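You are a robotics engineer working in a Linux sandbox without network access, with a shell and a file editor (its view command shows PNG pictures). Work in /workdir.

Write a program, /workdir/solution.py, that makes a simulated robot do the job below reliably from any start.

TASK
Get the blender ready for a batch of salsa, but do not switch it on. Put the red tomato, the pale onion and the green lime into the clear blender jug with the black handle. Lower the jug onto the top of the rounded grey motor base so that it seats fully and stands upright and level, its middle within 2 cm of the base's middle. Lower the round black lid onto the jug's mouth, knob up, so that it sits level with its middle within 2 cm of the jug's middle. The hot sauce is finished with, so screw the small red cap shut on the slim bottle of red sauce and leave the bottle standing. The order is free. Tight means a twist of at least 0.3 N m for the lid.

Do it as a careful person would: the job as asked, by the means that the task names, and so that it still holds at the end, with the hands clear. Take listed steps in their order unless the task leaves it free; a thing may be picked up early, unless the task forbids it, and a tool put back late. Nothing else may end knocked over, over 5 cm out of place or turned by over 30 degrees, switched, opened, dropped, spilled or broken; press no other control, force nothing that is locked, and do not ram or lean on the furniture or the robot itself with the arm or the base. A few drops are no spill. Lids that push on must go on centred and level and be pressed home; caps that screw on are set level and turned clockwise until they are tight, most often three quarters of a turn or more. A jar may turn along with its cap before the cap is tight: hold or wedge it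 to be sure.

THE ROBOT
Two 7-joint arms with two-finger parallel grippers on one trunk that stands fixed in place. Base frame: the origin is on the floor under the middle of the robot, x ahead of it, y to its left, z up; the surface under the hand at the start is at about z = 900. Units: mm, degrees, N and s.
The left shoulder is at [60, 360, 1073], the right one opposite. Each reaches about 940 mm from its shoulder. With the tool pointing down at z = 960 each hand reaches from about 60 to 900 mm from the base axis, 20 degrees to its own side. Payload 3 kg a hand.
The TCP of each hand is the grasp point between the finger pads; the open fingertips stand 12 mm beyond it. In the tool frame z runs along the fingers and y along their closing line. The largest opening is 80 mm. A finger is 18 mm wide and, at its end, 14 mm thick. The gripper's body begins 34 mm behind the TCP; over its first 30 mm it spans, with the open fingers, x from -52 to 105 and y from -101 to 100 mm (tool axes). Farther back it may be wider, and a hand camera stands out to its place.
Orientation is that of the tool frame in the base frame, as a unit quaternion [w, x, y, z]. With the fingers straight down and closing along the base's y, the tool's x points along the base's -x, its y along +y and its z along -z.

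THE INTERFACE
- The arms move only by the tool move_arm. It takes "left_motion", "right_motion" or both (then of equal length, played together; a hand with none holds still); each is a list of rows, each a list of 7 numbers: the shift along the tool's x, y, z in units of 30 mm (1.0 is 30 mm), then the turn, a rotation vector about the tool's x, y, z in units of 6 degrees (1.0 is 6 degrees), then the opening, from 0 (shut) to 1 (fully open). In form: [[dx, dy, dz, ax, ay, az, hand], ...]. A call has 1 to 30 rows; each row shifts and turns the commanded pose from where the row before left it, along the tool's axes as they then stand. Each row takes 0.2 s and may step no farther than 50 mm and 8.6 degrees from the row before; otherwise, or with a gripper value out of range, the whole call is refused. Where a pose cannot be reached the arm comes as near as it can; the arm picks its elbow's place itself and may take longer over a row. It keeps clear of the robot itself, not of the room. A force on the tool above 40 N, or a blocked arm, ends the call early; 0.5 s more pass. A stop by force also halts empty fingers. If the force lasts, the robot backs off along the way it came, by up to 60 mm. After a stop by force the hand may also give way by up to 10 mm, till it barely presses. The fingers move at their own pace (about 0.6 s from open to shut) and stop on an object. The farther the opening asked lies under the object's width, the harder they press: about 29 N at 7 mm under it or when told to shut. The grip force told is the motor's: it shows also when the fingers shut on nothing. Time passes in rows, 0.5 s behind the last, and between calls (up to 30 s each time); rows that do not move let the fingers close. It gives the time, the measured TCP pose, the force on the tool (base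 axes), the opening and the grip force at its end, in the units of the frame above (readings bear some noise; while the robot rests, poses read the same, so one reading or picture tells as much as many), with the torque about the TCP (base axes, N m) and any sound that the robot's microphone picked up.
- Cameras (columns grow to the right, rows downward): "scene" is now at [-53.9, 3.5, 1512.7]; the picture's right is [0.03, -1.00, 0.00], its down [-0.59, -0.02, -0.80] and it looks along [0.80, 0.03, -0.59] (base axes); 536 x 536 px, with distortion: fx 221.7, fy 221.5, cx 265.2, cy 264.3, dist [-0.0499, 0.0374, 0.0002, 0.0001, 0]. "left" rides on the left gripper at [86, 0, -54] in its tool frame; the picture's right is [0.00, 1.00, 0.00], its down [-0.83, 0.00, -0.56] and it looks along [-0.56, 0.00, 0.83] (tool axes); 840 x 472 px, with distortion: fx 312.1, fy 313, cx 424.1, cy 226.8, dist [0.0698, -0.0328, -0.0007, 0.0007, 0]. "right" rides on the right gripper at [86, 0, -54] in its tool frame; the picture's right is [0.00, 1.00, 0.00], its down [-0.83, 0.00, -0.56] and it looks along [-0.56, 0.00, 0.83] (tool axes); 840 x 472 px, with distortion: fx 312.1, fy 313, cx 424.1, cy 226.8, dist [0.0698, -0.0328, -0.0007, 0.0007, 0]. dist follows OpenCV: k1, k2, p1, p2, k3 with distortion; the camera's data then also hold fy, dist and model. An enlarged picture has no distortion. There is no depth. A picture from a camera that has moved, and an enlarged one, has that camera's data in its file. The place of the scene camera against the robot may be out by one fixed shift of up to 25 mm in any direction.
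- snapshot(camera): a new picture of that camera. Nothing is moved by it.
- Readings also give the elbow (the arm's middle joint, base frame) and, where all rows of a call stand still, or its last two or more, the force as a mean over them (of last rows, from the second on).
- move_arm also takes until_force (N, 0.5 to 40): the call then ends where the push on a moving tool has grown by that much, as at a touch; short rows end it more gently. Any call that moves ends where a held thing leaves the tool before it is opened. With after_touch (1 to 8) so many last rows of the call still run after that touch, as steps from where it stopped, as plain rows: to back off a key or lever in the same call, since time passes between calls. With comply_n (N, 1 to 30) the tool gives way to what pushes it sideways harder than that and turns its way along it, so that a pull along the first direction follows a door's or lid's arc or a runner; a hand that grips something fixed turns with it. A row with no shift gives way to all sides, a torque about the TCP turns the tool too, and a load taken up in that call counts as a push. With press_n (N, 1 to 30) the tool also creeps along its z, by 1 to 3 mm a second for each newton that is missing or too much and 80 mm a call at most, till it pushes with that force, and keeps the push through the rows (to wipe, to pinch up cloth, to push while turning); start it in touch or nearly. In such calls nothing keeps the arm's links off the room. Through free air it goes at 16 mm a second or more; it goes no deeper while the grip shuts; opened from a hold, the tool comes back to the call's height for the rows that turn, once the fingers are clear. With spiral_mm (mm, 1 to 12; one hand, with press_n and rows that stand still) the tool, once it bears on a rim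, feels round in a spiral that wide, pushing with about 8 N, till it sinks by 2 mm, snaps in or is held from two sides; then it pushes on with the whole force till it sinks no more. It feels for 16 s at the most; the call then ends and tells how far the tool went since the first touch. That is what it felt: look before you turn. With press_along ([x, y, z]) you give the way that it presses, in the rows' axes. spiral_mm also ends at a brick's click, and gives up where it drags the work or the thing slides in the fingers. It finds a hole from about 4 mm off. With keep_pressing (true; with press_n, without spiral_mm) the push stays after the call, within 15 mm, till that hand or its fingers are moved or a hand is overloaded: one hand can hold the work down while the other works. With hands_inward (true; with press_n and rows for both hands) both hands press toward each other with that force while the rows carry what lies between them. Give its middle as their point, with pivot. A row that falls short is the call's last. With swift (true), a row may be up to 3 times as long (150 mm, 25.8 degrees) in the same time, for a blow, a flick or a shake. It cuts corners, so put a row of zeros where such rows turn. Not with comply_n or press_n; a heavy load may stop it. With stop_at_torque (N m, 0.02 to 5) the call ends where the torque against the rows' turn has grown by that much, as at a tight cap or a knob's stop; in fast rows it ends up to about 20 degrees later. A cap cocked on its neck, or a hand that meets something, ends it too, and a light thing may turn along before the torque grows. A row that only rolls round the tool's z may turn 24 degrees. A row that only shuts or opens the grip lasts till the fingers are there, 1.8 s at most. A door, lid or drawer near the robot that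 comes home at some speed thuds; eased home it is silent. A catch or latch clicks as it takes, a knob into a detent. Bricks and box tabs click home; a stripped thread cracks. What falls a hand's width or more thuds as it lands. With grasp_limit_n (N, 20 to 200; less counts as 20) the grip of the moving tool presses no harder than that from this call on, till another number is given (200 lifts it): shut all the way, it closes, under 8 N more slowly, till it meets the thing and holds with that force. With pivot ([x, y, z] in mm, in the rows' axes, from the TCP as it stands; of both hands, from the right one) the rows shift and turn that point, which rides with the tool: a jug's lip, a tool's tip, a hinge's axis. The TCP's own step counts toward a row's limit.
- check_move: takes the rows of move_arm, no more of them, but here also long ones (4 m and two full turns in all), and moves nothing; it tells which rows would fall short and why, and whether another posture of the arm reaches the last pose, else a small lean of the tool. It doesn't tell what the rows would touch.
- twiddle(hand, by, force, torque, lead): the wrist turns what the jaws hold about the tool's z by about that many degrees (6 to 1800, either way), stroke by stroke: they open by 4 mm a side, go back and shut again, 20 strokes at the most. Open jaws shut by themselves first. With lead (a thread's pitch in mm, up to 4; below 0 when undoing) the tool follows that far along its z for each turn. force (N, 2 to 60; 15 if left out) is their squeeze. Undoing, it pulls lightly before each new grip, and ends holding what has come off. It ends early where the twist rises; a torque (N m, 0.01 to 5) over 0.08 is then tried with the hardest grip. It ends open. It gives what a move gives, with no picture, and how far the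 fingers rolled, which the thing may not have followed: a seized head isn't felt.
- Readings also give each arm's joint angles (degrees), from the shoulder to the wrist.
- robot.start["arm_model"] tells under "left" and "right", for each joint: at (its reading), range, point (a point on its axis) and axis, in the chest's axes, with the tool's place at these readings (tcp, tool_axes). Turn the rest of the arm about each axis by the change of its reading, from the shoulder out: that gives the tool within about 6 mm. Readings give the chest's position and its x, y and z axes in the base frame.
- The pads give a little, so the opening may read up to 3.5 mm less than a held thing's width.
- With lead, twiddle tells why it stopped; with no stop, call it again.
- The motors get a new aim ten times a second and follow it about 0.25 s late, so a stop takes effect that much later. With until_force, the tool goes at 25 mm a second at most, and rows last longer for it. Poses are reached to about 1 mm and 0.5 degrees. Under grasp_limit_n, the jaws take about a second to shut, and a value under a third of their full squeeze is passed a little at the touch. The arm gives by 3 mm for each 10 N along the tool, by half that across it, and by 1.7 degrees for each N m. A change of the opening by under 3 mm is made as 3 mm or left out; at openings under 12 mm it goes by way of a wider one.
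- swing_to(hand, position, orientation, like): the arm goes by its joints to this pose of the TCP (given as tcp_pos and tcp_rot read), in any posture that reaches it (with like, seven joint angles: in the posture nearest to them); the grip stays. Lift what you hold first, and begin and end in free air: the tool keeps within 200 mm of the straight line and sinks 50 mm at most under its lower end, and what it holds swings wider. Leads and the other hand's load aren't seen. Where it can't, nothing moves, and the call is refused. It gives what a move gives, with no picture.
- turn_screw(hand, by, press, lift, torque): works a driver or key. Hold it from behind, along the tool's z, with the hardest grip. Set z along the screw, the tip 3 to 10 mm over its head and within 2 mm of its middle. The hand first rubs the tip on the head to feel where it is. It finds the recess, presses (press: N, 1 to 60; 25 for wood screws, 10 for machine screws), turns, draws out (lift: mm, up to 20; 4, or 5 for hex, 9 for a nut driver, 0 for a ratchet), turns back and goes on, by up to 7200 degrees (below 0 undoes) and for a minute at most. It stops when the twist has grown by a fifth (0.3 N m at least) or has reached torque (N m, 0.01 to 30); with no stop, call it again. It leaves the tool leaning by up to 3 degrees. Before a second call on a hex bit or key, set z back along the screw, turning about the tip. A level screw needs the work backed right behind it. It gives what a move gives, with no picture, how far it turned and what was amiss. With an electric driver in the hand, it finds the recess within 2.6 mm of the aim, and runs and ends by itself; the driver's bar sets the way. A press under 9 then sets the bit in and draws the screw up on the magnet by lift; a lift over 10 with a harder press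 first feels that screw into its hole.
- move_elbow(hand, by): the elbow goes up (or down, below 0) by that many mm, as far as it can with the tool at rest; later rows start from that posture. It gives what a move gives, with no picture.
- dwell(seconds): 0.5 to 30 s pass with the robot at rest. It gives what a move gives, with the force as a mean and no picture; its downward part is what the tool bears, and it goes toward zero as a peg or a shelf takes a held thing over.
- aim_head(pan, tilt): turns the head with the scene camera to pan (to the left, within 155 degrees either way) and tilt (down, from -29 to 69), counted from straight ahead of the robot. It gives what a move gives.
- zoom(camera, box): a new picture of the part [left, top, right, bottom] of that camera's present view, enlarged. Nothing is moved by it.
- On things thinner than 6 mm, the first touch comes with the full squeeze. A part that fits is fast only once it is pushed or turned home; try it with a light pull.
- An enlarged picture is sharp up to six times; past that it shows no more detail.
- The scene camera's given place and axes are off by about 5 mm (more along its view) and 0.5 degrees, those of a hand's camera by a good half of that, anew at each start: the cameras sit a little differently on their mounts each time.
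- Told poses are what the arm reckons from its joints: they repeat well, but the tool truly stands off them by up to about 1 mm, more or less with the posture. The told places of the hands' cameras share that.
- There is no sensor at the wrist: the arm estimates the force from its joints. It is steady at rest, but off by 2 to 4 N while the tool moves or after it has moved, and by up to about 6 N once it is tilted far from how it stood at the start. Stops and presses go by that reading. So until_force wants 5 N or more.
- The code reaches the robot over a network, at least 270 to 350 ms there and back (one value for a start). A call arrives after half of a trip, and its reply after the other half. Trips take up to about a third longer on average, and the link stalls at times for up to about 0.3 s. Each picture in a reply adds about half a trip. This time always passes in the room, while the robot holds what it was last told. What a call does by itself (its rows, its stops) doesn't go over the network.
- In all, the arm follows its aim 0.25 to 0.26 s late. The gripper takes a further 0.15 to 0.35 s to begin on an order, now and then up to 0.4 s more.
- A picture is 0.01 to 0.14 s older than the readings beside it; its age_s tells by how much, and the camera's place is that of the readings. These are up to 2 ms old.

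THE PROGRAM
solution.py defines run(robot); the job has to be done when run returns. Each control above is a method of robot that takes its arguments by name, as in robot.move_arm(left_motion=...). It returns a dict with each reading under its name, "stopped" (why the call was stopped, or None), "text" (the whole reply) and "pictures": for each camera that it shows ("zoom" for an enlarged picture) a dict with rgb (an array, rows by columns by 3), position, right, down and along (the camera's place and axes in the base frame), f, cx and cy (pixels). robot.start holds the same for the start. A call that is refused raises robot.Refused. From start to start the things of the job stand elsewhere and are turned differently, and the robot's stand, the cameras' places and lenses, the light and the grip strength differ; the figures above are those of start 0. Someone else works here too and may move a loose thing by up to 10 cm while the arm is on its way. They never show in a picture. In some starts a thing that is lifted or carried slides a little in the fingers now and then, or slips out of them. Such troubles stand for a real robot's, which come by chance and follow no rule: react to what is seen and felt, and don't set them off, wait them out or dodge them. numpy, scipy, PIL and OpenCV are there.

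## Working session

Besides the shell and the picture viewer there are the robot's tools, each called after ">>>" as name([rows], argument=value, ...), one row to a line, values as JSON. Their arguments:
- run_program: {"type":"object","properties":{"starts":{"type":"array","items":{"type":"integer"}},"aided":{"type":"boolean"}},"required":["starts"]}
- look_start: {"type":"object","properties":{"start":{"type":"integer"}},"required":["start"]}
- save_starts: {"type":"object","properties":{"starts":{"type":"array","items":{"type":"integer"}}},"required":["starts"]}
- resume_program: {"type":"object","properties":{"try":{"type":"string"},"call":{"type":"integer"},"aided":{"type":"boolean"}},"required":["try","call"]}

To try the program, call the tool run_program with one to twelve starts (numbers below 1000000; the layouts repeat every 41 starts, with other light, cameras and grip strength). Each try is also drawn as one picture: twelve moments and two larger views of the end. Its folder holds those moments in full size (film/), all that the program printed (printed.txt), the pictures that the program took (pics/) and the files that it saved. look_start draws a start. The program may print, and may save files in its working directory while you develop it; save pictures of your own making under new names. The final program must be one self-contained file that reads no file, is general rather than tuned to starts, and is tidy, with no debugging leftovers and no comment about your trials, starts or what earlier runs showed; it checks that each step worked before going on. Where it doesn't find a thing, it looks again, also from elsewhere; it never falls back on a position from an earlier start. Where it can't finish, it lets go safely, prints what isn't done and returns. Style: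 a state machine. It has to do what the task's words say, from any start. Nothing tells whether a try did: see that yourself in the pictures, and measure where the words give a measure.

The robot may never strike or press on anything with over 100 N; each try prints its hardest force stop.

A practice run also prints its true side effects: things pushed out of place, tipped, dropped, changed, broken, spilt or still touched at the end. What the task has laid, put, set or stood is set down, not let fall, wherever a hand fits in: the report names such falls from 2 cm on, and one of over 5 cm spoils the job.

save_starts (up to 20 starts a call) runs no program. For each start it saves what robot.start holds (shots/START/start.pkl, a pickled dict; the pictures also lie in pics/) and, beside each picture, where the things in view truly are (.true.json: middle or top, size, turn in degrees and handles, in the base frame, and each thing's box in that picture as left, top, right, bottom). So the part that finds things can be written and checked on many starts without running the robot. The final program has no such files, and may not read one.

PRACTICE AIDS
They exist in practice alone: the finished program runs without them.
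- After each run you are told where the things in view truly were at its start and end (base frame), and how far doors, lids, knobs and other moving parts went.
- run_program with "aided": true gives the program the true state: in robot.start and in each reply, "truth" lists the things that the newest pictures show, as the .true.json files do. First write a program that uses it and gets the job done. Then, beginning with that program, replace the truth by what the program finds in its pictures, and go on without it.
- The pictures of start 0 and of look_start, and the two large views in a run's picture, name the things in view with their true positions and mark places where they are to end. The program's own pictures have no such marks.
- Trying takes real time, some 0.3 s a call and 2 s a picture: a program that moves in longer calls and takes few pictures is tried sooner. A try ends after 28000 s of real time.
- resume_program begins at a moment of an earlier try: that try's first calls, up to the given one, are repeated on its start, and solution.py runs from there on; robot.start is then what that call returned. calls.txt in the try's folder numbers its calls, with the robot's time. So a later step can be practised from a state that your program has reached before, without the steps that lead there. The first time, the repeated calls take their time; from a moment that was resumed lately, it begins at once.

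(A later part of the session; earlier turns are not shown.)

```bash
cd /workdir; cat v/dry.txt; cat > dev/lg.sh <<'E'
#!/bin/bash
# lg.sh run [pattern] : log without swings
grep -v "swing_to\|SURVEY\|CHOOSE\| REACH\| GRASP" /workdir/runs/$1*/log.txt | sed "s/{'fingers rolled.*}//; s/ q \[[^]]*\]//" | cut -c1-${W:-190}
E
chmod +x dev/lg.sh; dev/lg.sh 019_start0 | sed -n 10,50p
```

```text
 0 jug:r20/-10[11] oni:r37/40[21] lim:r40/-30[11] tom:r38/-15[11] lid:r21/25[21] bot>:r40/-25[11] cap:r36/-25[12] hold:r14[31] bot:r34/-25[21]  53s
 1 cap:r29/-25[11] hold:l42[21] jug:l26/0[21] oni:r34/15[21] lim:r64/45[21] tom:r34/15[11] lid:r15/12[21]  36s
 2 jug:l28/-20[11] oni:r36/30[21] lim:r38/0[11] tom:r33/0[11] lid:r59/-20[21] cap:r31/-25[11] hold:l8[21]  54s
 3 jug:r39/-20[11] oni:r34/30[11] lim:r39/-15[11] tom:r39/-15[11] lid:r44/35[21] cap:r38/-25[22] hold:r8[32]  33s
 4 bot>:l18/0[11] cap:r24/0[11] hold:r11[21] bot:r3/0[11] jug:r19/-10[11] oni:r33/40[21] lim:r41/0[11] tom:r38/0[11] lid:r23/25[12]  131s
 5 jug:l54/-20[21] oni:l42/15[11] lim:l33/0[12] tom:l38/0[21] lid:r40/35[21] cap:r24/12[11] hold:r12[22]  118s
 6 jug:r42/-20[11] oni:r41/30[22] lim:r52/-15[11] tom:r44/30[11] lid:r30/35[11] cap:r31/-25[11] hold:l9[11]  33s
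 7 bot>:r34/30[11] cap:r29/-25[11] hold:r11[21] bot:r15/15[11] jug:l11/0[11] oni:r36/40[21] lim:r58/0[11] tom:r32/15[11] lid:r20/12[21]  76s
 8 jug:l82/45[11] oni:r41/30[11] lim:r58/0[11] tom:r41/15[11] lid:r27/43[11] bot>:r15/0[11] cap:r27/-12[11] hold:l6[11] bot:r5/0[11]  99s
 9 bot>:r34/0[11] cap:r25/-12[11] hold:r19[21] bot:r18/0[11] jug:r23/-10[11] oni:r26/40[21] lim:r45/-15[21] tom:r36/-15[11] lid:r15/12[21]  55s
10 bot>:r18/0[11] cap:r24/-12[11] hold:l13[21] bot:r4/0[11] jug:r21/-10[11] oni:r33/40[21] lim:l50/-30[11] tom:r36/0[11] lid:r18/12[21]  34s
11 cap:r25/-12[11] hold:l47[11] jug:r47/30[11] oni:l41/40[12] lim:l47/15[11] tom:r40/0[11] lid:r34/50[12]  32s
12 cap:r24/-12[11] hold:l55[21] jug:l31/-10[21] oni:r31/40[21] lim:r49/45[21] tom:r34/0[11] lid:r31/25[21]  28s
13 jug:l52/38[11] oni:r40/30[21] lim:r44/15[11] tom:r36/-15[11] lid:r41/35[21] bot>:r14/0[11] cap:r25/-12[11] hold:r10[12] bot:r3/0[11]  40s
14 cap:r38/-25[11] hold:l33[21] jug:l20/0[21] oni:r33/40[21] lim:r36/30[21] tom:r30/15[11] lid:r17/12[21]  30s
15 jug:r16/0[11] oni:l34/40[21] lim:r44/0[11] tom:r34/15[11] lid:r23/25[22] cap:r24/-12[11] hold:l21[31]  27s
16 jug:r50/30[11] oni:r39/30[21] lim:r49/-15[12] tom:l65/-15[11] lid:r24/25[12] cap:r77/-25[11] hold:r10[12]  84s
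17 jug:r35/-10[11] oni:r35/40[11] lim:r55/45[21] tom:r41/0[11] lid:r24/25[12] cap:r41/-25[11] hold:r14[11]  22s
18 jug>:l77/0[11] jug:r48/45[11] oni:r46/40[12] lim:r121/15[12] tom:r57/30[12] lid:r106/50[12] cap:r48/-25[11] hold:l7[21]  55s
19 jug:r60/45[12] oni:r50/40[11] lim:r46/-15[11] tom:r42/15[11] lid:r32/43[12] cap:r31/-25[11] hold:l12[11]  25s
20 cap:r74/-25[11] hold:r23[11] jug:l24/-10[21] oni:l31/40[12] lim:r37/-15[11] tom:l38/-15[21] lid:r30/25[21]  57s
21 jug:r56/30[12] oni:r38/40[11] lim:r41/15[12] tom:r41/15[11] lid:r34/43[12] bot>:r26/-25[11] cap:r28/0[11] hold:r9[21] bot:r23/-25[11]  51s
22 jug:r31/-20[11] oni:r40/30[21] lim:r48/-15[11] tom:r35/15[11] lid:r23/35[11] bot>:r30/60[11] cap:r27/-12[11] hold:l8[11] bot:r24/45[11]  40s
23 jug:r37/20[11] oni:r33/40[11] lim:r49/-15[11] tom:r37/0[11] lid:r38/35[11] cap:r31/-25[11] hold:l14[11]  21s
24 jug:l17/0[X1] oni:l37/40[21] lim:l37/0[21] tom:l35/0[21] lid:l16/0[11] cap:r24/0[11] hold:r13[12]  25s
25 jug:l34/20[21] oni:l34/40[11] lim:r59/-15[11] tom:r30/0[11] lid:r12/12[21] bot>:r30/-25[11] cap:r31/-25[11] hold:r35[12] bot:r12/0[11]  44s
26 jug:l55/38[21] oni:r49/30[22] lim:r43/30[11] tom:r34/15[11] lid:r30/35[12] cap:r29/-12[11] hold:l22[21]  20s
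27 jug:r35/-20[11] oni:r37/15[21] lim:r46/-15[11] tom:r34/0[11] lid:r34/25[21] bot>:r23/-25[11] cap:r38/-25[11] hold:r9[21] bot:r14/-25[11]  44s
28 bot>:r72/0[11] cap:r27/-12[11] hold:l21[21] bot:r36/0[11] jug:l34/-20[21] oni:r32/40[21] lim:r38/-15[21] tom:r33/0[11] lid:r13/12[21]  34s
29 cap:r31/-25[11] hold:l14[21] jug:l12/0[11] oni:r29/40[21] lim:l36/-15[11] tom:r33/0[11] lid:r19/12[21]  26s
30 jug:l25/10[11] oni:l40/50[21] lim:r41/0[11] tom:r35/0[11] lid:r22/25[22] cap:r31/-25[11] hold:l53[31]  29s
31 jug:l27/10[31] oni:r26/40[21] lim:r81/45[21] tom:r39/-15[11] lid:r16/12[21] cap:r38/-25[11] hold:r22[21]  40s
32 jug>:l113/0[21] jug>:l91/0[11] jug:l50/30[12] oni:l45/40[12] lim:l51/15[12] tom:l53/45[12] lid:l33/50[12] cap:l28/-12[11] hold:r6[11]  36s
33 cap:r29/25[11] hold:l29[11] jug:r47/38[21] oni:r42/30[11] lim:r101/-15[21] tom:r56/15[11] lid:r33/43[12]  30s
34 jug:l48/38[11] oni:r47/30[21] lim:r45/-15[11] tom:r43/30[11] lid:r45/50[12] cap:r36/40[11] hold:l13[21]  19s
35 cap:r56/40[11] hold:l13[21] jug:r36/30[11] oni:r60/30[11] lim:r77/0[11] tom:r42/15[11] lid:r34/43[12]  33s
36 jug:l44/30[11] oni:l39/40[11] lim:r34/-15[11] tom:r34/0[11] lid:r35/43[21] bot>:r17/0[11] cap:r26/12[11] hold:r10[22] bot:r10/0[11]  38s
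37 jug:r60/45[11] oni:r44/40[21] lim:r51/15[11] tom:r38/0[11] lid:r52/35[12] cap:r33/-25[11] hold:r8[21]  17s
38 bot>:r38/15[21] cap:r25/-12[11] hold:r11[11] bot:r18/0[11] jug:l21/-10[11] oni:r28/40[21] lim:r37/-15[11] tom:r33/15[11] lid:r14/12[21]  39s
39 jug:r47/30[11] oni:r44/30[11] lim:r46/30[12] tom:r54/0[11] lid:r47/43[12] cap:r27/-12[11] hold:l8[11]  16s
40 cap:r28/-12[11] hold:l30[21] jug:l20/0[11] oni:r39/30[21] lim:r40/-15[21] tom:r35/15[11] lid:r14/12[21]  22s
  4    7.0   SEARCH cap 4 0.57 [ 747.  -248.2  900. ] true None
  4    7.0   FOUND tomato[-2  1  0] lime[-3  0  0] onion[-5  0  0] lid[-5  1  0] jug[-4  2  0] base[-4  3  0] bottle[-4  3  0] cap@[ 747 -248  900] lost set()
  4    7.0 PLAN jug jug -> base right cost 21 lean -10.0 place [ 601.9  145.7 1081.3] end [ 644.7  -64.6 1231.3] cpu 30
  7   44.2     move_arm right [ 609.7  132.4 1169.9] op 40.0 gf 0.0 F [-1.6  0.4  1.7]    
  8   44.2   SEE jug rim 0.41 at [664.1 177.8 900. ] moved [ 4.6 -1.2  0. ] err [1.1 0.8 0. ] tilt 0
  9   48.6     move_arm right [ 609.   139.8 1111.5] op 40.0 gf 0.0 F [ 0.  -1.   0.4]    
 10   48.6   SEE jug rim 0.37 at [662.4 175.8 900. ] moved [-1.7 -2.   0. ] err [-0.6 -1.2  0. ] tilt 0
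 11   51.5     move_arm right [ 604.6  143.5 1081.3] op 40.0 gf 0.0 F [-0.6 -0.6  0.6]    
 12   51.5   SEE jug rim 0.31 at [662.7 177.1 900. ] moved [0.3 1.3 0. ] err [-0.3  0.1  0. ] tilt 0
 13   53.7     move_arm right [ 605.5  142.7 1082.1] op 3.3 gf 29.2 F [-0.7 -0.4  2.2]    
 13   53.7 CARRY
 14   55.1     move_arm right [ 604.7  142.7 1102.4] op 3.0 gf 29.1 F [ 0.8 -0.9 -6.6]    
 15   55.1   SEE jug hanging 0.51 at [644.9 173.6 915.4] moved [-17.3  -2.4  -5.7] lean 4.9 middle err [-0.3  0.3 -0.8] tilt 5
 16   60.4     move_arm right [ 607.3  139.1 1103.7] op 3.0 gf 28.6 F [-0.8 -0.3 -7.2]    
 17   60.4   FOUND tomato[-2  1  0] lime[-3  0  0] onion[-5  0  0] lid[-5  1  0] jug[  0   1 -23] base[  9 -10   0] bottle[-4  3  0] cap@[ 747 -248  900] lost set()
 17   60.4 TROUBLE carry the motor base has moved
 17   60.4 RECOVER
 18   62.2     move_arm right [ 604.4  142.6 1102.6] op 3.0 gf 28.7 F [-0.7 -1.6 -6.3]    
 19   64.3     move_arm right [ 605.9  143.2 1084.9] op 3.0 gf 28.9 F [-1.6 -0.6 -1.1]    
 20   68.0     move_arm right [ 605.6  141.8 1083.3] op 40.0 gf 0.1 F [-0.4 -1.1  0.8]    
 21   70.2     move_arm right [ 610.   132.3 1141.5] op 40.0 gf 0.1 F [-0.1  0.   0.3]    
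 24   77.8     move_arm right [ 310.7 -329.5 1399.5] op 79.9 gf 0.0 F [ 0.7 -0.3  1.2]    
 26   77.8   FOUND tomato[-2  1  0] lime[-3  0  0] onion[-5  0  0] lid[-5  1  0] jug[-4  4  0] base[-2  3  0] bottle[-4  3  0] cap@[ 747 -248  900] lost set()
 26   77.8 PLAN jug jug -> base right cost 19 lean -10.0 place [ 595.1  148.5 1081.3] end [ 649.   -61.6 1231.3] cpu 6
 29   93.6     move_arm right [ 602.5  134.4 1170.4] op 40.0 gf 0.1 F [-0.5  0.1  0.1]    
 30   93.6   SEE jug rim 0.44 at [656.7 179.7 900. ] moved [ 4. -2.  0.] err [0.4 1.8 0. ] tilt 0
 31   97.6     move_arm right [ 602.1  141.9 1110.4] op 40.0 gf 0.2 F [ 0.1 -1.4  1.3]    
 32   97.6   SEE jug rim 0.44 at [655.7 179.4 900. ] moved [-1.  -0.3  0. ] err [-0.6  1.5  0. ] tilt 0
 33  100.2     move_arm right [ 597.6  146.4 1082. ] op 40.0 gf 0.1 F [ 0.1 -1.   1.3]    
 34  100.2   SEE jug rim 0.58 at [656.7 178.7 900. ] moved [ 1.  -0.7  0. ] err [0.4 0.8 0. ] tilt 0
 35  102.4     move_arm right [ 598.   146.4 1082.1] op 3.3 gf 29.7 F [ 0.4 -1.2  1.5]    
 35  102.4 CARRY
 36  103.9     move_arm right [ 597.2  145.5 1102.1] op 3.0 gf 29.1 F [-1.  -1.  -6.8]    
 37  103.9   SEE jug hanging 0.54 at [642.7 169.5 915.7] moved [-12.1  -9.2  -5.1] lean 4.2 middle err [ 0.2  0.2 -0.4] tilt 5
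 38  107.3     move_arm right [ 599.4  150.3 1105.5] op 3.0 gf 29.2 F [-0.5 -1.  -7. ]    
 39  107.3   FOUND tomato[-2  1  0] lime[-3  0  0] onion[-5  0  0] lid[-5  1  0] jug[  0  -2 -21] base[11  8  0] bottle[-4  3  0] cap@[ 747 -248  900] lost set()
 39  107.3 TROUBLE carry the motor base has moved
 39  107.3 RECOVER
 40  108.8     move_arm right [ 597.4  144.8 1102. ] op 3.0 gf 28.6 F [-0.4 -0.3 -5.9]    
 41  111.2     move_arm right [ 598.1  146.9 1085.2] op 3.0 gf 28.3 F [ 0.6 -0.5 -3.3]  stopped in row 6 (right hand): the force on the tool changed by as much as was asked; the commanded po
 42  112.9     move_arm right [ 597.5  146.7 1085.3] op 40.0 gf 0.1 F [-0.4  0.2  1.7]    
```

```bash
cd /workdir; dev/lg.sh 019_start3 | grep -v "move_arm" | cut -c1-170
```

```text
  0    0.0 ORIENT
  4    7.0 room [ 417. -349.    0.] -0.2 {'left': array([-1.2, -0.3,  1.6]), 'right': array([-1.2,  0.9,  3.2])}
  4    7.0   SEARCH tomato 4 0.60 [ 521.5 -310.9  900. ] true [ 522. -309.  900.]
  4    7.0   SEARCH lime 4 0.73 [559.1  -6.9 900. ] true [558.  -6. 900.]
  4    7.0   SEARCH onion 4 0.46 [465.8 -51.  900. ] true [466. -51. 900.]
  4    7.0   SEARCH lid 4 0.61 [540.  176.6 900. ] true [539. 177. 900.]
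  4    7.0   SEARCH jug 4 0.58 [758.3 156.6 900. ] true [755. 157. 900.]
  4    7.0   SEARCH base 4 0.87 [ 715.4 -139.5  900. ] true [ 715. -138.  900.]
  4    7.0   SEARCH bottle 4 0.26 [ 509.5 -179.1  900. ] true [ 510. -179.  900.]
  4    7.0   SEARCH cap 4 0.47 [ 749.5 -302.3  900. ] true None
  4    7.0   FOUND tomato[-1 -2  0] lime[ 1 -1  0] onion[0 0 0] lid[1 0 0] jug[3 0 0] base[ 0 -1  0] bottle[0 0 0] cap@[ 749 -302  900] lost set()
  4    7.0 PLAN jug jug -> base right cost 51 lean -20.0 place [ 692.8  168.1 1084.6] end [ 661.6 -100.3 1234.6] cpu 14
  8   44.2   SEE jug rim 0.54 at [753.7 155.  900. ] moved [-4.6 -1.6  0. ] err [-1.3 -2.   0. ] tilt 0
 10   48.3   SEE jug rim 0.53 at [753.7 155.4 900. ] moved [0.  0.4 0. ] err [-1.3 -1.6  0. ] tilt 0
 12   51.0   SEE jug rim 0.59 at [753.7 156.4 900. ] moved [0. 1. 0.] err [-1.3 -0.6  0. ] tilt 0
 13   53.9 CARRY
 15   55.3   SEE jug hanging 0.54 at [719.2 169.8 910.2] moved [-33.8  14.2  -8.6] lean 11.8 middle err [-0.4 -0.1  0.5] tilt 12
 17   61.1   FOUND tomato[-1 -2  0] lime[ 1 -1  0] onion[0 0 0] lid[1 0 0] jug[  1   1 -19] base[ 0 -1  0] bottle[0 0 0] cap@[ 749 -302  900] lost set()
 19   65.3   SEE jug hanging 0.56 at [ 605.    34.6 1075.3] moved [-4.8 -8.   0.9] lean 3.3 middle err [-0.   2.6  2.9] tilt 1
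 22   74.4   SEE jug hanging 0.54 at [ 695.9 -141.9 1063.6] moved [-18.8  -3.1  -8.9] lean 6.0 middle err [-9.2 -4.2 -6.3] tilt 3
 23   79.9 LOWER
 24   83.3 RELEASE
 27   87.0   SEE jug rim 0.58 at [ 728.8 -124.2 1050. ] moved [13.4 15.3  0. ] err [0. 0. 0.] tilt 0
 27   87.0 TROUBLE release the jug is not where it was expected
 27   87.0 RECOVER
 32   93.2   FOUND tomato[-1 -2  0] lime[ 1 -1  0] onion[0 0 0] lid[1 0 0] jug[ 0 -3  0] base[-11 -14   0] bottle[0 0 0] cap@[ 749 -302  900] lost set()
 32   93.2 PLAN jug jug -> base right cost 20 lean -10.0 place [ 677.4  -84.3 1231.3] end [ 664.3  -99.  1231.3] cpu 5
 36  105.9   SEE jug rim 0.49 at [ 727.3 -125.1 1050. ] moved [-1.  2.  0.] err [-1.4 -0.8  0. ] tilt 0
 38  109.9   SEE jug rim 0.57 at [ 727.  -124.7 1050. ] moved [-0.3  0.4  0. ] err [-1.7 -0.4  0. ] tilt 0
 40  112.5   SEE jug rim 0.63 at [ 727.4 -124.  1050. ] moved [0.4 0.7 0. ] err [-1.3  0.3  0. ] tilt 0
 41  114.8 CARRY
 43  116.2   SEE jug hanging 0.63 at [ 714.  -106.9 1067.6] moved [-13.9  16.7  -3.4] lean 5.3 middle err [-3.6 -0.1  2.4] tilt 6
 45  119.1   FOUND tomato[-1 -2  0] lime[ 1 -1  0] onion[0 0 0] lid[1 0 0] jug[ -2  -1 -15] base[-11 -14   0] bottle[0 0 0] cap[-1 -2  0] lost set()
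 47  120.6   SEE jug hanging 0.66 at [ 725.3 -122.  1070. ] moved [-5.2  8.8 -2.5] lean 2.4 middle err [-1.  -0.3  0.1] tilt 3
 50  124.8   SEE jug hanging 0.63 at [ 704.  -147.7 1072.7] moved [ 2.4  9.1 -0.6] lean 2.3 middle err [-1.3 -0.7 -0.7] tilt 2
 51  127.4 LOWER
 52  130.3 RELEASE
 55  134.1   SEE jug rim 0.50 at [ 702.6 -151.5 1050. ] moved [-1.3  0.9  0. ] err [-2.5 -0.4  0. ] tilt 0
 60  141.6   SEARCH base 2 0.13 [ 599.4 -119.5  900. ] true [ 715. -138.  900.]
 60  141.6   FOUND tomato[-1 -2  0] lime[ 1 -1  0] onion[0 0 0] lid[1 0 0] jug[ 8 -8  0] base[-11 -14   0] bottle[0 0 0] cap@[ 749 -302  900] lost set()
 60  141.6 PLAN jug onion -> jug right cost 37 lean 30.0 place [467.8 -47.6 938.8] end [ 712.4 -159.3 1277.4] cpu 2
 64  152.1   SEE onion  0.70 at [466.3 -51.8 900. ] moved [ 0.5 -0.8  0. ] err [ 0.3 -0.8  0. ] tilt 0
 66  156.1   SEE onion  0.67 at [466.3 -52.  900. ] moved [ 0.  -0.3  0. ] err [ 0.3 -1.   0. ] tilt 0
 68  158.8   SEE onion  0.48 at [464.8 -52.5 900. ] moved [-1.6 -0.4  0. ] err [ 1.8 -1.5  3. ] tilt 5
 69  161.5 CARRY
 73  174.7 LOWER
 74  174.7   SEE jug rim 0.45 at [ 707.7 -149.6 1050. ] moved [-5.4  9.7  0. ] err [2.6 1.5 0. ] tilt 0
 76  178.8 RELEASE
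 79  182.5   SEE in jug onion 0.80
 79  182.5   SEE jug rim 0.39 at [ 707.1 -151.2 1050. ] moved [-0.6 -1.6  0. ] err [ 2.  -0.1  0. ] tilt 0
 83  188.6   SEARCH base 2 0.00 None true [ 715. -138.  900.]
 83  188.6   FOUND tomato[-1 -2  0] lime[ 1 -1  0] lid[1 0 0] jug[2 0 0] base[-11 -14   0] bottle[0 0 0] cap@[ 749 -302  900] lost set()
 83  188.6 PLAN jug lime -> jug right cost 40 lean 0.0 place [559.1  -6.9 923. ] end [ 708.2 -152.9 1261.5] cpu 2
 87  199.3   SEE lime  0.76 at [557.8  -6.1 900. ] moved [-1.3  0.8  0. ] err [-0.2 -0.1  0. ] tilt 0
 89  203.3   SEE lime  0.73 at [557.   -5.6 900. ] moved [-0.8  0.5  0. ] err [-1.   0.4  0. ] tilt 0
 91  205.9   SEE lime  0.67 at [556.3  -5.8 900. ] moved [-0.7 -0.2  0. ] err [-1.7  0.2  0. ] tilt 0
 92  208.6 CARRY
 95  222.3 LOWER
 96  222.3   SEE jug rim 0.32 at [ 707.1 -152.5 1050. ] moved [ 0.  -1.3  0. ] err [ 2.  -1.4  0. ] tilt 0
 98  226.3 RELEASE
101  230.2   SEE in jug lime 0.79
101  230.2   SEE jug rim 0.26 at [ 707.7 -151.6 1050. ] moved [0.6 0.9 0. ] err [ 2.6 -0.5  0. ] tilt 0
106  236.6   SEARCH base 2 0.00 None true [ 715. -138.  900.]
106  236.6   FOUND tomato[-1 -2  0] lid[1 0 0] jug[3 0 0] base[-11 -14   0] bottle[0 0 0] cap@[ 749 -302  900] lost set()
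106  236.6 PLAN jug tomato -> jug right cost 33 lean 0.0 place [ 521.5 -310.9  929. ] end [ 707.2 -151.7 1266.9] cpu 2
110  245.4   SEE tomato  0.72 at [ 522.3 -309.6  900. ] moved [0.8 1.3 0. ] err [ 0.3 -0.6  0. ] tilt 0
112  249.3   SEE tomato  0.59 at [ 521.5 -309.6  900. ] moved [-0.8  0.   0. ] err [-0.5 -0.6  0. ] tilt 0
114  252.1   SEE tomato  0.65 at [ 521.3 -310.1  900. ] moved [-0.2 -0.4  0. ] err [-0.7 -1.1  0. ] tilt 0
116  256.3 CARRY
120  270.4 LOWER
121  270.4   SEE jug rim 0.22 at [ 704.1 -145.4 1050. ] moved [-3.6  6.2  0. ] err [-1.   5.7  0. ] tilt 0
121  270.4 TROUBLE lower the jug is not where it was expected
121  270.4 RECOVER
132  294.3   SEARCH base 2 0.00 None true [ 715. -138.  900.]
132  294.3   FOUND tomato[-1 -3  0] lid[1 0 0] jug[-1 -3  0] base[-11 -14   0] bottle[0 0 0] cap@[ 749 -302  900] lost set()
132  294.3 PLAN jug tomato -> jug right cost 35 lean 0.0 place [ 520.3 -311.9  929. ] end [ 703.9 -154.7 1266.9] cpu 2
136  303.3   SEE tomato  0.71 at [ 521.9 -310.1  900. ] moved [1.6 1.8 0. ] err [ 0.9 -1.1  0. ] tilt 0
138  307.3   SEE tomato  0.60 at [ 521.1 -309.6  900. ] moved [-0.8  0.5  0. ] err [ 0.1 -0.6  0. ] tilt 0
140  309.9   SEE tomato  0.65 at [ 520.9 -310.   900. ] moved [-0.2 -0.4  0. ] err [-0.1 -1.   0. ] tilt 0
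141  311.9 CARRY
145  326.2 LOWER
146  326.2   SEE jug rim 0.22 at [ 707.4 -143.6 1050. ] moved [ 3. 11.  0.] err [2.3 7.6 0. ] tilt 0
146  326.2 TROUBLE lower the jug is not where it was expected
146  326.2 RECOVER
157  350.8   SEARCH base 2 0.00 None true [ 715. -138.  900.]
157  350.8   FOUND tomato[-1 -3  0] lid[1 0 0] jug[-1 -3  0] base[-11 -14   0] bottle[0 0 0] cap@[ 749 -302  900] lost set()
157  350.8 PLAN jug tomato -> jug right cost 35 lean 0.0 place [ 520.5 -311.7  929. ] end [ 703.8 -153.9 1266.9] cpu 2
161  359.7   SEE tomato  0.70 at [ 521.8 -309.6  900. ] moved [1.3 2.1 0. ] err [-0.2 -0.6  0. ] tilt 0
163  363.7   SEE tomato  0.56 at [ 523.4 -310.7  900. ] moved [ 1.6 -1.   0. ] err [ 1.4 -1.7  0. ] tilt 0
165  366.4   SEE tomato  0.61 at [ 519.6 -308.2  900. ] moved [-3.8  2.4  0. ] err [-2.4  0.8  0. ] tilt 0
166  368.6 CARRY
170  383.2 LOWER
171  383.2   SEE jug rim 0.25 at [ 709.6 -156.5 1050. ] moved [ 5.4 -2.3  0. ] err [ 4.5 -5.4  0. ] tilt 0
171  383.2 TROUBLE lower the jug is not where it was expected
171  383.2 RECOVER
182  407.9   SEARCH base 2 0.00 None true [ 715. -138.  900.]
182  407.9   FOUND tomato[-1 -3  0] lid[1 0 0] jug[-1 -3  0] base[-11 -14   0] bottle[0 0 0] cap@[ 749 -302  900] lost set()
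182  407.9 PLAN jug tomato -> jug right cost 37 lean 0.0 place [ 520.5 -310.8  929. ] end [ 703.6 -154.8 1258.9] cpu 2
186  416.6   SEE tomato  0.71 at [ 522.3 -308.7  900. ] moved [1.8 2.1 0. ] err [ 0.3 -0.7  0. ] tilt 0
188  420.6   SEE tomato  0.54 at [ 521.3 -308.5  900. ] moved [-1.   0.3  0. ] err [-0.7 -0.5  0. ] tilt 0
190  423.2   SEE tomato  0.62 at [ 521.3 -309.4  900. ] moved [ 0.  -0.9  0. ] err [-0.7 -1.4  0. ] tilt 0
191  425.6 CARRY
195  440.5 LOWER
196  440.5   SEE jug rim 0.29 at [ 707.3 -149.6 1050. ] moved [3.3 5.  0. ] err [2.2 1.6 0. ] tilt 0
198  445.3 RELEASE
201  449.2   SEE in jug tomato 0.75
201  449.2   SEE jug rim 0.33 at [ 706.3 -147.3 1050. ] moved [-1.   2.3  0. ] err [1.2 3.9 0. ] tilt 0
205  456.0   SEARCH base 2 0.00 None true [ 715. -138.  900.]
205  456.0   FOUND lid[1 0 0] jug[1 4 0] base[-11 -14   0] bottle[0 0 0] cap@[ 749 -302  900] lost set()
205  456.0 PLAN jug lid -> jug right cost 44 lean 35.0 place [540.  176.6 941.5] end [ 706.3 -147.3 1296.5] cpu 3
210  468.4   SEE lid  0.75 at [539.2 177.9 900. ] moved [-0.8  1.3  0. ] err [0.2 0.9 0. ] tilt 0
212  472.4   SEE lid  0.70 at [539.2 177.6 900. ] moved [ 0.  -0.3  0. ] err [0.2 0.6 0. ] tilt 0
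214  474.9   SEE lid  0.70 at [539.  177.4 900. ] moved [-0.2 -0.2  0. ] err [-0.   0.4  0. ] tilt 0
215  477.6 CARRY
217  479.1   SEE lid slide 0.76 at [539.2 177.4 921. ] moved [-0.1  0.2 -0.5] err [0.2 0.4 0. ] tilt 1
219  484.8   SEE lid slide 0.69 at [ 414.1   35.2 1275.8] moved [ 1.5  1.7 -2.5] err [ 1.1  2.2 -1.2] tilt 1
222  490.8   SEE lid slide 0.82 at [ 705.5 -147.  1280.4] moved [-1.9  0.2  1.2] err [0.5 2.  0.4] tilt 1
222  490.8 SEAT
224  496.0 RELEASE
227  499.9   SEE lid  0.67 at [ 706.  -146.9 1243. ] moved [-0.4  0.4  0. ] err [1.  2.1 0. ] tilt 0
232  507.3   SEARCH base 2 0.00 None true [ 715. -138.  900.]
232  507.3   FOUND lid[1 2 0] jug[1 4 0] base[-11 -14   0] bottle[0 0 0] cap@[ 749 -302  900] lost set()
232  507.3 PLAN jug cap -> bottle right cost 49 lean -25.0 place [ 749.5 -302.3  918.2] end [ 509.5 -179.1 1101.2] cpu 1
237  518.0   SEE cap top  0.74 at [ 750.5 -299.4  900. ] moved [1.  2.9 0. ] err [0.5 0.6 0. ] tilt 0
239  522.0   SEE cap top  0.76 at [ 751.3 -300.4  900. ] moved [ 0.8 -1.   0. ] err [ 1.3 -0.4  0. ] tilt 0
241  524.5   SEE cap top  0.66 at [ 750.8 -299.8  900. ] moved [-0.4  0.7  0. ] err [0.8 0.2 0. ] tilt 0
242  526.7 CARRY
244  528.2   SEE cap slide 0.67 at [ 750.8 -298.3  921.6] moved [-0.5  2.1 -0.2] err [ 0.8  0.7 -0.4] tilt 0
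246  533.3   SEE cap slide 0.69 at [ 641.5 -313.  1257.3] moved [0.3 0.  0. ] err [ 0.5  1.  -0.7] tilt 0
248  537.1   SEE cap slide 0.72 at [ 462.8 -197.6 1256.8] moved [-0.3  0.2 -0.3] err [ 0.8  0.4 -0.2] tilt 0
250  540.1   SEE cap slide 0.72 at [ 509.6 -179.  1106.7] moved [-0.3 -0.2  0. ] err [ 0.6 -0.  -0.3] tilt 0
250  540.1 SEAT
251  540.1   SEE neck  0.56 at [ 509.9 -178.6  900. ] moved [0.3 0.5 0. ] err [-0.1  0.4  0. ] tilt 0
253  545.5 RELEASE
256  549.0   SEE cap top  0.79 at [ 511.  -181.5 1072. ] moved [ 1.1 -3.   0. ] err [ 1.  -1.5  1. ] tilt 0
261  555.7   SEARCH base 2 0.00 None true [ 715. -138.  900.]
261  555.7   FOUND lid[1 2 0] jug[1 4 0] base[-11 -14   0] bottle[0 1 0] lost set()
261  555.7 PLAN jug bottle -> held right cost 21 lean None place [ 508.3 -183.3  987. ] end None cpu 1
265  564.3   SEE bottle  0.50 at [ 510.9 -180.1  900. ] moved [ 1.  -1.6  0. ] err [ 0.9 -0.1  0. ] tilt 0
267  568.2   SEE bottle  0.44 at [ 510.1 -181.4  900. ] moved [-0.8 -1.3  0. ] err [ 0.1 -1.4  0. ] tilt 0
269  570.8   SEE bottle  0.40 at [ 511.2 -180.3  900. ] moved [1.1 1.1 0. ] err [ 1.2 -0.3  0. ] tilt 0
270  573.7 SCREW
275  582.0   SEE cap on  0.80 at [ 510.5 -180.6  900. ] moved [-0.8 -0.3  0. ] err [-0.5  0.4  0. ] tilt 0
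277  584.2   SEE cap on  0.81 at [ 510.5 -180.6  900. ] moved [0. 0. 0.] err [0.5 0.4 0. ] tilt 0
279  587.0   SEE cap on  0.76 at [ 510.5 -180.6  900. ] moved [0. 0. 0.] err [0.5 0.4 0. ] tilt 0
281  616.1     twiddle left [ 510.8 -179.7 1084.8] op 41.8 gf 0.0 F [0.8 1.1 0.4]  the twist at the wrist rose to the torque asked for  ['fingers rolled: 251.0', 'strokes
284  620.4   SEE cap on  0.74 at [ 511.  -179.3  900. ] moved [0.5 1.3 0. ] err [-0.   0.7  0. ] tilt 0
294  638.0   SEARCH base 2 0.00 None true [ 715. -138.  900.]
294  638.0   FOUND lid[1 2 0] jug[1 4 0] base[-11 -14   0] bottle[0 0 0] lost set()
294  638.0 REPORT
```

```bash
cd /workdir; dev/lg.sh 019_start1 | sed -n '/PLAN/,$p' | head -120 | cut -c1-175
```

```text
  4    7.3 PLAN cap cap -> bottle right cost 29 lean -25.0 place [ 699.  -252.8  918.2] end [ 594.7 -218.5 1101.2] cpu 17
  7   44.8     move_arm right [ 728.  -277.   999.8] op 52.0 gf 0.0 F [-0.7 -0.8 -0.8]    
  8   44.8   SEE cap top  0.80 at [ 700.6 -250.   900. ] moved [1.6 2.9 0. ] err [0.6 0.  0. ] tilt 0
  9   49.0     move_arm right [ 711.1 -258.6  945.7] op 52.0 gf 0.1 F [-0.7 -0.2  0. ]    
 10   49.0   SEE cap top  0.76 at [ 701.9 -251.8  900. ] moved [ 1.3 -1.8  0. ] err [ 1.9 -1.8  0. ] tilt 0
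 11   51.6     move_arm right [ 701.7 -251.3  917.9] op 52.0 gf 0.1 F [-0.1 -0.2 -0.4]    
 12   51.6   SEE cap top  0.58 at [ 701.  -251.4  900. ] moved [-0.9  0.4  0. ] err [ 1.  -1.4  0. ] tilt 0
 13   54.1     move_arm right [ 701.5 -251.5  917.9] op 26.6 gf 33.2 F [-0.1 -0.4 -0.5]    
 13   54.1 CARRY
 14   55.6     move_arm right [ 702.3 -252.4  940.6] op 26.6 gf 33.3 F [-0.7 -0.5 -1.2]    
 15   55.6   SEE cap slide 0.63 at [ 698.6 -250.1  921.9] moved [-3.8  2.4 -0.5] err [-1.4  0.9 -1.1] tilt 0
 16   57.3     move_arm right [ 705.7 -253.8  940.6] op 26.6 gf 32.9 F [-0.7  0.1 -0.9]    
 17   60.1     move_arm right [ 703.2 -254.9 1125. ] op 26.6 gf 33.8 F [0.2 0.2 0.2]    
 18   60.1   SEE cap slide 0.70 at [ 694.6 -248.6 1103. ] moved [-4.8  3.9 -3.3] err [-6.4  5.4 -4. ] tilt 1
 19   61.7     move_arm right [ 707.5 -259.  1129.4] op 26.6 gf 33.5 F [-0.2  1.4 -0.5]    
 20   63.7     move_arm right [ 604.  -224.1 1128.6] op 26.6 gf 32.8 F [-0.1  0.3 -0.7]    
 21   63.7   SEE cap slide 0.68 at [ 594.5 -217.6 1106.6] moved [-0.7  0.7  0. ] err [-7.5  5.4 -4.4] tilt 0
 21   63.7 SEAT
 22   63.7   SEE neck  0.60 at [ 596.3 -216.5  900. ] moved [1.7 2.  0. ] err [-0.7  0.5  0. ] tilt 0
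 23   66.3     move_arm right [ 605.8 -222.9 1110.8] op 26.6 gf 33.2 F [-0.9  0.2  0.1]    
 24   68.5     move_arm right [ 605.8 -223.2 1101. ] op 26.6 gf 32.6 F [-0.2  0.4  0.1]  stopped in row 7 (right hand): the force on the tool changed by as much as was asked; 
 25   69.8     move_arm right [ 606.  -223.  1110.1] op 26.6 gf 33.4 F [-0.5 -0.5 -1. ]    
 26   70.8     move_arm right [ 604.2 -224.  1109.7] op 26.6 gf 33.2 F [-0.7 -0.4 -1.1]    
 27   72.7     move_arm right [ 604.5 -224.  1100.8] op 26.6 gf 33.1 F [ 0.  -1.4 -0.1]  stopped in row 6 (right hand): the force on the tool changed by as much as was asked; 
 28   74.0     move_arm right [ 605.1 -224.1 1109.9] op 26.6 gf 33.1 F [-0.7 -0.6 -1.1]    
 29   75.0     move_arm right [ 607.  -224.4 1109.6] op 26.6 gf 32.7 F [-1.1 -0.6 -0.8]    
 30   77.2     move_arm right [ 606.6 -224.1 1100.8] op 26.6 gf 32.9 F [-0.2  0.2  0.2]  stopped in row 7 (right hand): the force on the tool changed by as much as was asked; 
 31   78.7     move_arm right [ 606.7 -224.  1109.8] op 26.6 gf 33.2 F [-1.2  0.2 -0.5]    
 32   79.7     move_arm right [ 607.5 -223.7 1109.7] op 26.6 gf 33.2 F [-1.4 -0.4 -0.3]    
 33   81.9     move_arm right [ 607.4 -222.9 1100.7] op 26.6 gf 32.7 F [-0.8 -0.2 -0.3]  stopped in row 7 (right hand): the force on the tool changed by as much as was asked; 
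 34   83.2     move_arm right [ 607.6 -223.  1109.6] op 26.6 gf 33.0 F [-0.9  0.3 -0.6]    
 35   84.2     move_arm right [ 606.2 -221.9 1110.6] op 26.6 gf 32.5 F [-1.   0.8 -0.4]    
 36   86.3     move_arm right [ 607.2 -221.2 1100.7] op 26.6 gf 32.7 F [-1.   0.7  1.1]  stopped in row 6 (right hand): the force on the tool changed by as much as was asked; 
 37   87.6     move_arm right [ 606.  -221.2 1109.6] op 26.6 gf 32.9 F [-0.8  1.   0. ]    
 38   88.6     move_arm right [ 604.7 -221.4 1110.2] op 26.6 gf 33.0 F [-1.2  0.8  0.5]    
 39   90.9     move_arm right [ 605.8 -221.5 1100.8] op 26.6 gf 33.1 F [-1.5  0.1  0.3]  stopped in row 7 (right hand): the force on the tool changed by as much as was asked; 
 40   92.1     move_arm right [ 605.1 -221.3 1110.1] op 26.6 gf 32.9 F [-1.  -0.6 -1.4]    
 41   93.1     move_arm right [ 603.5 -223.4 1109.6] op 26.6 gf 32.9 F [-0.6  0.1  0. ]    
 42   95.3     move_arm right [ 604.1 -222.8 1100.7] op 26.6 gf 32.7 F [ 0.2 -0.1  0.3]  stopped in row 7 (right hand): the force on the tool changed by as much as was asked; 
 43   96.6     move_arm right [ 604.  -222.8 1110.1] op 26.6 gf 32.6 F [-0.7  0.7  0. ]    
 44   97.6     move_arm right [ 604.  -225.  1109.9] op 26.6 gf 32.6 F [-0.4  1.3 -0.1]    
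 45   99.7     move_arm right [ 603.8 -224.6 1100.9] op 26.6 gf 32.7 F [-1.3  0.4  1.5]  stopped in row 6 (right hand): the force on the tool changed by as much as was asked; 
 46  101.0     move_arm right [ 602.8 -224.6 1109.3] op 26.6 gf 33.3 F [-1.1  0.4  0.4]    
 47  102.0     move_arm right [ 605.9 -225.3 1110.2] op 26.6 gf 33.2 F [-1.6  0.2 -0.4]    
 48  104.0     move_arm right [ 606.4 -225.4 1100.9] op 26.6 gf 32.4 F [-1.8  0.1 -0.1]  stopped in row 6 (right hand): the force on the tool changed by as much as was asked; 
 49  105.2     move_arm right [ 606.  -226.2 1110.5] op 26.6 gf 33.3 F [-1.2  0.7 -1.3]    
 50  106.2     move_arm right [ 607.9 -224.1 1109.2] op 26.6 gf 33.0 F [-1.2  0.6 -0.8]    
 51  108.4     move_arm right [ 608.2 -224.1 1100.8] op 26.6 gf 33.0 F [-1.4 -0.6 -0.8]  stopped in row 7 (right hand): the force on the tool changed by as much as was asked; 
 52  109.6     move_arm right [ 608.4 -224.  1109.4] op 26.6 gf 32.6 F [-0.8  0.3 -1.3]    
 53  110.7     move_arm right [ 608.4 -221.8 1110.4] op 26.6 gf 33.4 F [-1.2  0.  -0.6]    
 54  112.8     move_arm right [ 608.4 -221.9 1100.9] op 26.6 gf 32.9 F [-0.8 -0.4  1.4]  stopped in row 7 (right hand): the force on the tool changed by as much as was asked; 
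 55  114.0     move_arm right [ 607.6 -221.9 1109.3] op 26.6 gf 33.3 F [-1.7 -0.6 -0.6]    
 56  115.0     move_arm right [ 606.8 -219.8 1110.3] op 26.6 gf 33.2 F [-2.2 -1.1 -0.3]    
 57  117.3     move_arm right [ 606.  -219.6 1100.6] op 26.6 gf 32.8 F [-1.5 -1.   0.3]  stopped in row 7 (right hand): the force on the tool changed by as much as was asked; 
 58  118.5     move_arm right [ 606.  -220.8 1109.9] op 26.6 gf 33.0 F [-0.6 -0.1 -0.8]    
 59  119.6     move_arm right [ 603.1 -221.3 1110.5] op 26.6 gf 33.0 F [-0.6  0.  -0.9]    
 60  121.8     move_arm right [ 603.1 -220.8 1100.8] op 26.6 gf 33.6 F [-1.  -0.2 -0.3]  stopped in row 7 (right hand): the force on the tool changed by as much as was asked; 
 61  123.0     move_arm right [ 602.8 -222.  1109.5] op 26.6 gf 32.7 F [-0.6 -0.2 -1.5]    
 62  124.0     move_arm right [ 604.9 -226.  1110.3] op 26.6 gf 33.4 F [-0.4  0.3 -1. ]    
 63  126.3     move_arm right [ 604.8 -225.3 1100.7] op 26.6 gf 32.7 F [-0.4 -0.6 -0.1]  stopped in row 7 (right hand): the force on the tool changed by as much as was asked; 
 64  127.5     move_arm right [ 604.  -226.3 1110.1] op 26.6 gf 33.4 F [ 0.  -0.7 -1.9]    
 65  128.5     move_arm right [ 607.2 -225.3 1110.1] op 26.6 gf 33.2 F [-0.9 -1.  -1. ]    
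 66  130.8     move_arm right [ 607.4 -225.3 1100.6] op 26.6 gf 33.4 F [ 0.  -1.1  0.1]  stopped in row 7 (right hand): the force on the tool changed by as much as was asked; 
 67  132.0     move_arm right [ 607.3 -225.1 1110.1] op 26.6 gf 33.1 F [-0.6 -0.5 -1.3]    
 68  133.0     move_arm right [ 609.5 -223.  1110. ] op 26.6 gf 32.9 F [-0.4 -0.3 -0.8]    
 69  135.2     move_arm right [ 608.5 -222.8 1100.7] op 26.6 gf 33.5 F [-0.7 -0.3 -0.4]  stopped in row 7 (right hand): the force on the tool changed by as much as was asked; 
 70  136.5     move_arm right [ 609.6 -223.6 1109.4] op 26.6 gf 33.3 F [-0.8 -1.1 -1.3]    
 71  137.6     move_arm right [ 607.9 -220.2 1110.3] op 26.6 gf 32.4 F [-0.7 -1.1 -0.8]    
 72  139.8     move_arm right [ 607.3 -219.8 1100.6] op 26.6 gf 33.0 F [-1.  -0.6 -0.1]  stopped in row 7 (right hand): the force on the tool changed by as much as was asked; 
 73  141.0     move_arm right [ 607.3 -219.8 1109.7] op 26.6 gf 32.9 F [-1.1 -0.6 -2.3]    
 74  142.0     move_arm right [ 604.8 -220.7 1110.5] op 26.6 gf 33.0 F [-0.1  0.3 -1.7]    
 75  144.1     move_arm right [ 604.3 -219.6 1100.8] op 26.6 gf 32.3 F [-1.4 -0.8  0.7]  stopped in row 6 (right hand): the force on the tool changed by as much as was asked; 
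 76  145.3     move_arm right [ 604.  -220.9 1109.5] op 26.6 gf 32.7 F [-0.4 -0.4  0. ]    
 77  146.3     move_arm right [ 602.9 -222.7 1110.3] op 26.6 gf 32.6 F [-0.1  0.1 -0.3]    
 78  148.4     move_arm right [ 603.  -222.6 1101. ] op 26.6 gf 33.0 F [ 0.1 -0.6  0.9]  stopped in row 6 (right hand): the force on the tool changed by as much as was asked; 
 79  149.6     move_arm right [ 603.  -222.7 1109.5] op 26.6 gf 32.9 F [-0.6 -0.6  0.5]    
 79  149.6 TROUBLE seat the cap did not find its seat
 79  149.6 RECOVER
 80  150.7     move_arm right [ 603.6 -224.3 1128.4] op 26.6 gf 32.7 F [-0.1 -0.1 -0.2]    
 81  152.7     move_arm right [ 702.8 -255.5 1125.7] op 26.6 gf 32.6 F [ 0.3  0.7 -0.2]    
 82  155.5     move_arm right [ 703.8 -251.2  940.5] op 26.6 gf 32.8 F [-0.3  0.3 -0.6]    
 83  157.8     move_arm right [ 701.  -251.8  918. ] op 26.6 gf 32.9 F [-0.2 -0.7 -0.6]    
 84  159.2     move_arm right [ 701.1 -251.7  917.9] op 51.5 gf 0.1 F [-0.2 -0.5 -0.8]    
 85  161.2     move_arm right [ 720.5 -268.4  972.5] op 51.5 gf 0.0 F [ 0.2 -0.1 -1.6]    
 88  167.8     move_arm right [ 309.8 -329.8 1400. ] op 79.5 gf 0.0 F [-1.  -0.6 -0.6]    
 90  167.8   FOUND tomato[-1 -2  0] lime[-3 -1  0] onion[-2  0  0] lid[-2 -3  0] jug[ 1 -2  0] base[-2 -2  0] bottle[-1  0  0] cap@[ 700 -254  900] lost set()
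 90  167.8 PLAN cap cap -> bottle right cost 29 lean -25.0 place [ 699.9 -253.6  918.2] end [ 596.3 -216.5 1101.2] cpu 1
 93  177.2     move_arm right [ 729.2 -278.   999.6] op 51.5 gf 0.1 F [ 0.6  0.  -1.1]    
 94  177.2   SEE cap top  0.80 at [ 699.3 -250.2  900. ] moved [-0.5  3.4  0. ] err [0.3 0.8 0. ] tilt 0
 95  181.1     move_arm right [ 709.5 -257.5  945.9] op 51.5 gf 0.0 F [-0.1 -0.1 -0.2]    
 96  181.1   SEE cap top  0.77 at [ 701.1 -252.3  900. ] moved [ 1.8 -2.1  0. ] err [ 2.1 -1.3  0. ] tilt 0
 97  183.7     move_arm right [ 700.4 -252.2  917.5] op 51.5 gf 0.1 F [-0.1 -0.4 -0.7]    
 98  183.7   SEE cap top  0.58 at [ 700.9 -252.5  900. ] moved [-0.2 -0.2  0. ] err [ 1.9 -1.5  0. ] tilt 0
 99  186.0     move_arm right [ 700.5 -252.4  917.8] op 26.6 gf 32.7 F [ 0.  -0.3 -0.5]    
 99  186.0 CARRY
100  187.4     move_arm right [ 701.  -252.4  939.6] op 26.6 gf 33.3 F [-1.  -0.6 -0.5]    
101  187.4   SEE cap slide 0.62 at [ 698.1 -250.9  921.1] moved [-2.9  1.5 -0.3] err [-0.9  0.1 -0.9] tilt 1
102  189.0     move_arm right [ 705.  -253.9  941.2] op 26.6 gf 32.7 F [-2.  -0.1 -0.7]    
103  191.9     move_arm right [ 653.5 -263.6 1124.4] op 26.6 gf 33.1 F [ 0.1  0.  -0.2]    
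104  191.9   SEE cap slide 0.68 at [ 644.3 -257.3 1103.1] moved [-6.3  4.8 -2.8] err [-6.7  5.7 -3.9] tilt 1
105  193.7     move_arm right [ 659.9 -268.3 1128.7] op 26.6 gf 33.3 F [-0.5 -0.4  1. ]    
106  195.3     move_arm right [ 606.6 -221.3 1128.1] op 26.6 gf 32.9 F [ 1.   0.1 -2. ]    
107  195.3   SEE cap slide 0.68 at [ 595.5 -215.8 1106.3] moved [-0.6  1.2 -0.5] err [-8.5  4.2 -4.7] tilt 1
107  195.3 SEAT
108  195.3   SEE neck  0.59 at [ 596.3 -216.8  900. ] moved [ 0.  -0.3  0. ] err [-0.7  0.2  0. ] tilt 0
109  197.8     move_arm right [ 607.  -222.2 1110.5] op 26.6 gf 33.7 F [-0.5 -0.1  0. ]    
110  200.0     move_arm right [ 607.6 -221.9 1100.6] op 26.6 gf 32.3 F [-0.3 -0.4  0. ]  stopped in row 7 (right hand): the force on the tool changed by as much as was asked; 
111  201.2     move_arm right [ 607.5 -222.5 1110. ] op 26.6 gf 32.9 F [-0.6 -0.3 -0.8]    
112  202.2     move_arm right [ 606.3 -223.4 1109.4] op 26.6 gf 32.6 F [-0.6 -0.1 -0.1]    
113  204.4     move_arm right [ 606.9 -223.7 1100.5] op 26.6 gf 32.8 F [-1.3  0.4  0.7]  stopped in row 7 (right hand): the force on the tool changed by as much as was asked; 
114  205.7     move_arm right [ 606.1 -223.9 1109.8] op 26.6 gf 32.8 F [-1.3  0.2 -1.8]    
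115  206.7     move_arm right [ 607.9 -223.7 1110. ] op 26.6 gf 33.0 F [-0.8  0.  -0.9]    
116  208.7     move_arm right [ 608.1 -223.9 1100.7] op 26.6 gf 33.1 F [-1.2 -0.7  1.4]  stopped in row 6 (right hand): the force on the tool changed by as much as was asked; 
117  209.9     move_arm right [ 608.3 -223.5 1109.5] op 26.6 gf 32.7 F [ 0.1 -0.3 -0.6]    
118  210.9     move_arm right [ 608.9 -222.5 1109.4] op 26.6 gf 32.8 F [-0.4 -0.4 -1. ]    
119  213.2     move_arm right [ 609.1 -222.2 1100.7] op 26.6 gf 33.1 F [-1.3 -0.6 -0.1]  stopped in row 7 (right hand): the force on the tool changed by as much as was asked; 
120  214.4     move_arm right [ 609.1 -222.7 1109. ] op 26.6 gf 32.6 F [-1.1 -1.  -1.7]    
121  215.4     move_arm right [ 608.  -221.4 1109.9] op 26.6 gf 33.0 F [-0.7 -1.2 -1.2]    
122  217.7     move_arm right [ 607.8 -220.9 1100.6] op 26.6 gf 33.5 F [-1.5 -0.8  0.1]  stopped in row 7 (right hand): the force on the tool changed by as much as was asked; 
123  218.9     move_arm right [ 608.7 -220.9 1110. ] op 26.6 gf 32.5 F [-0.9 -0.6 -1.4]    
```

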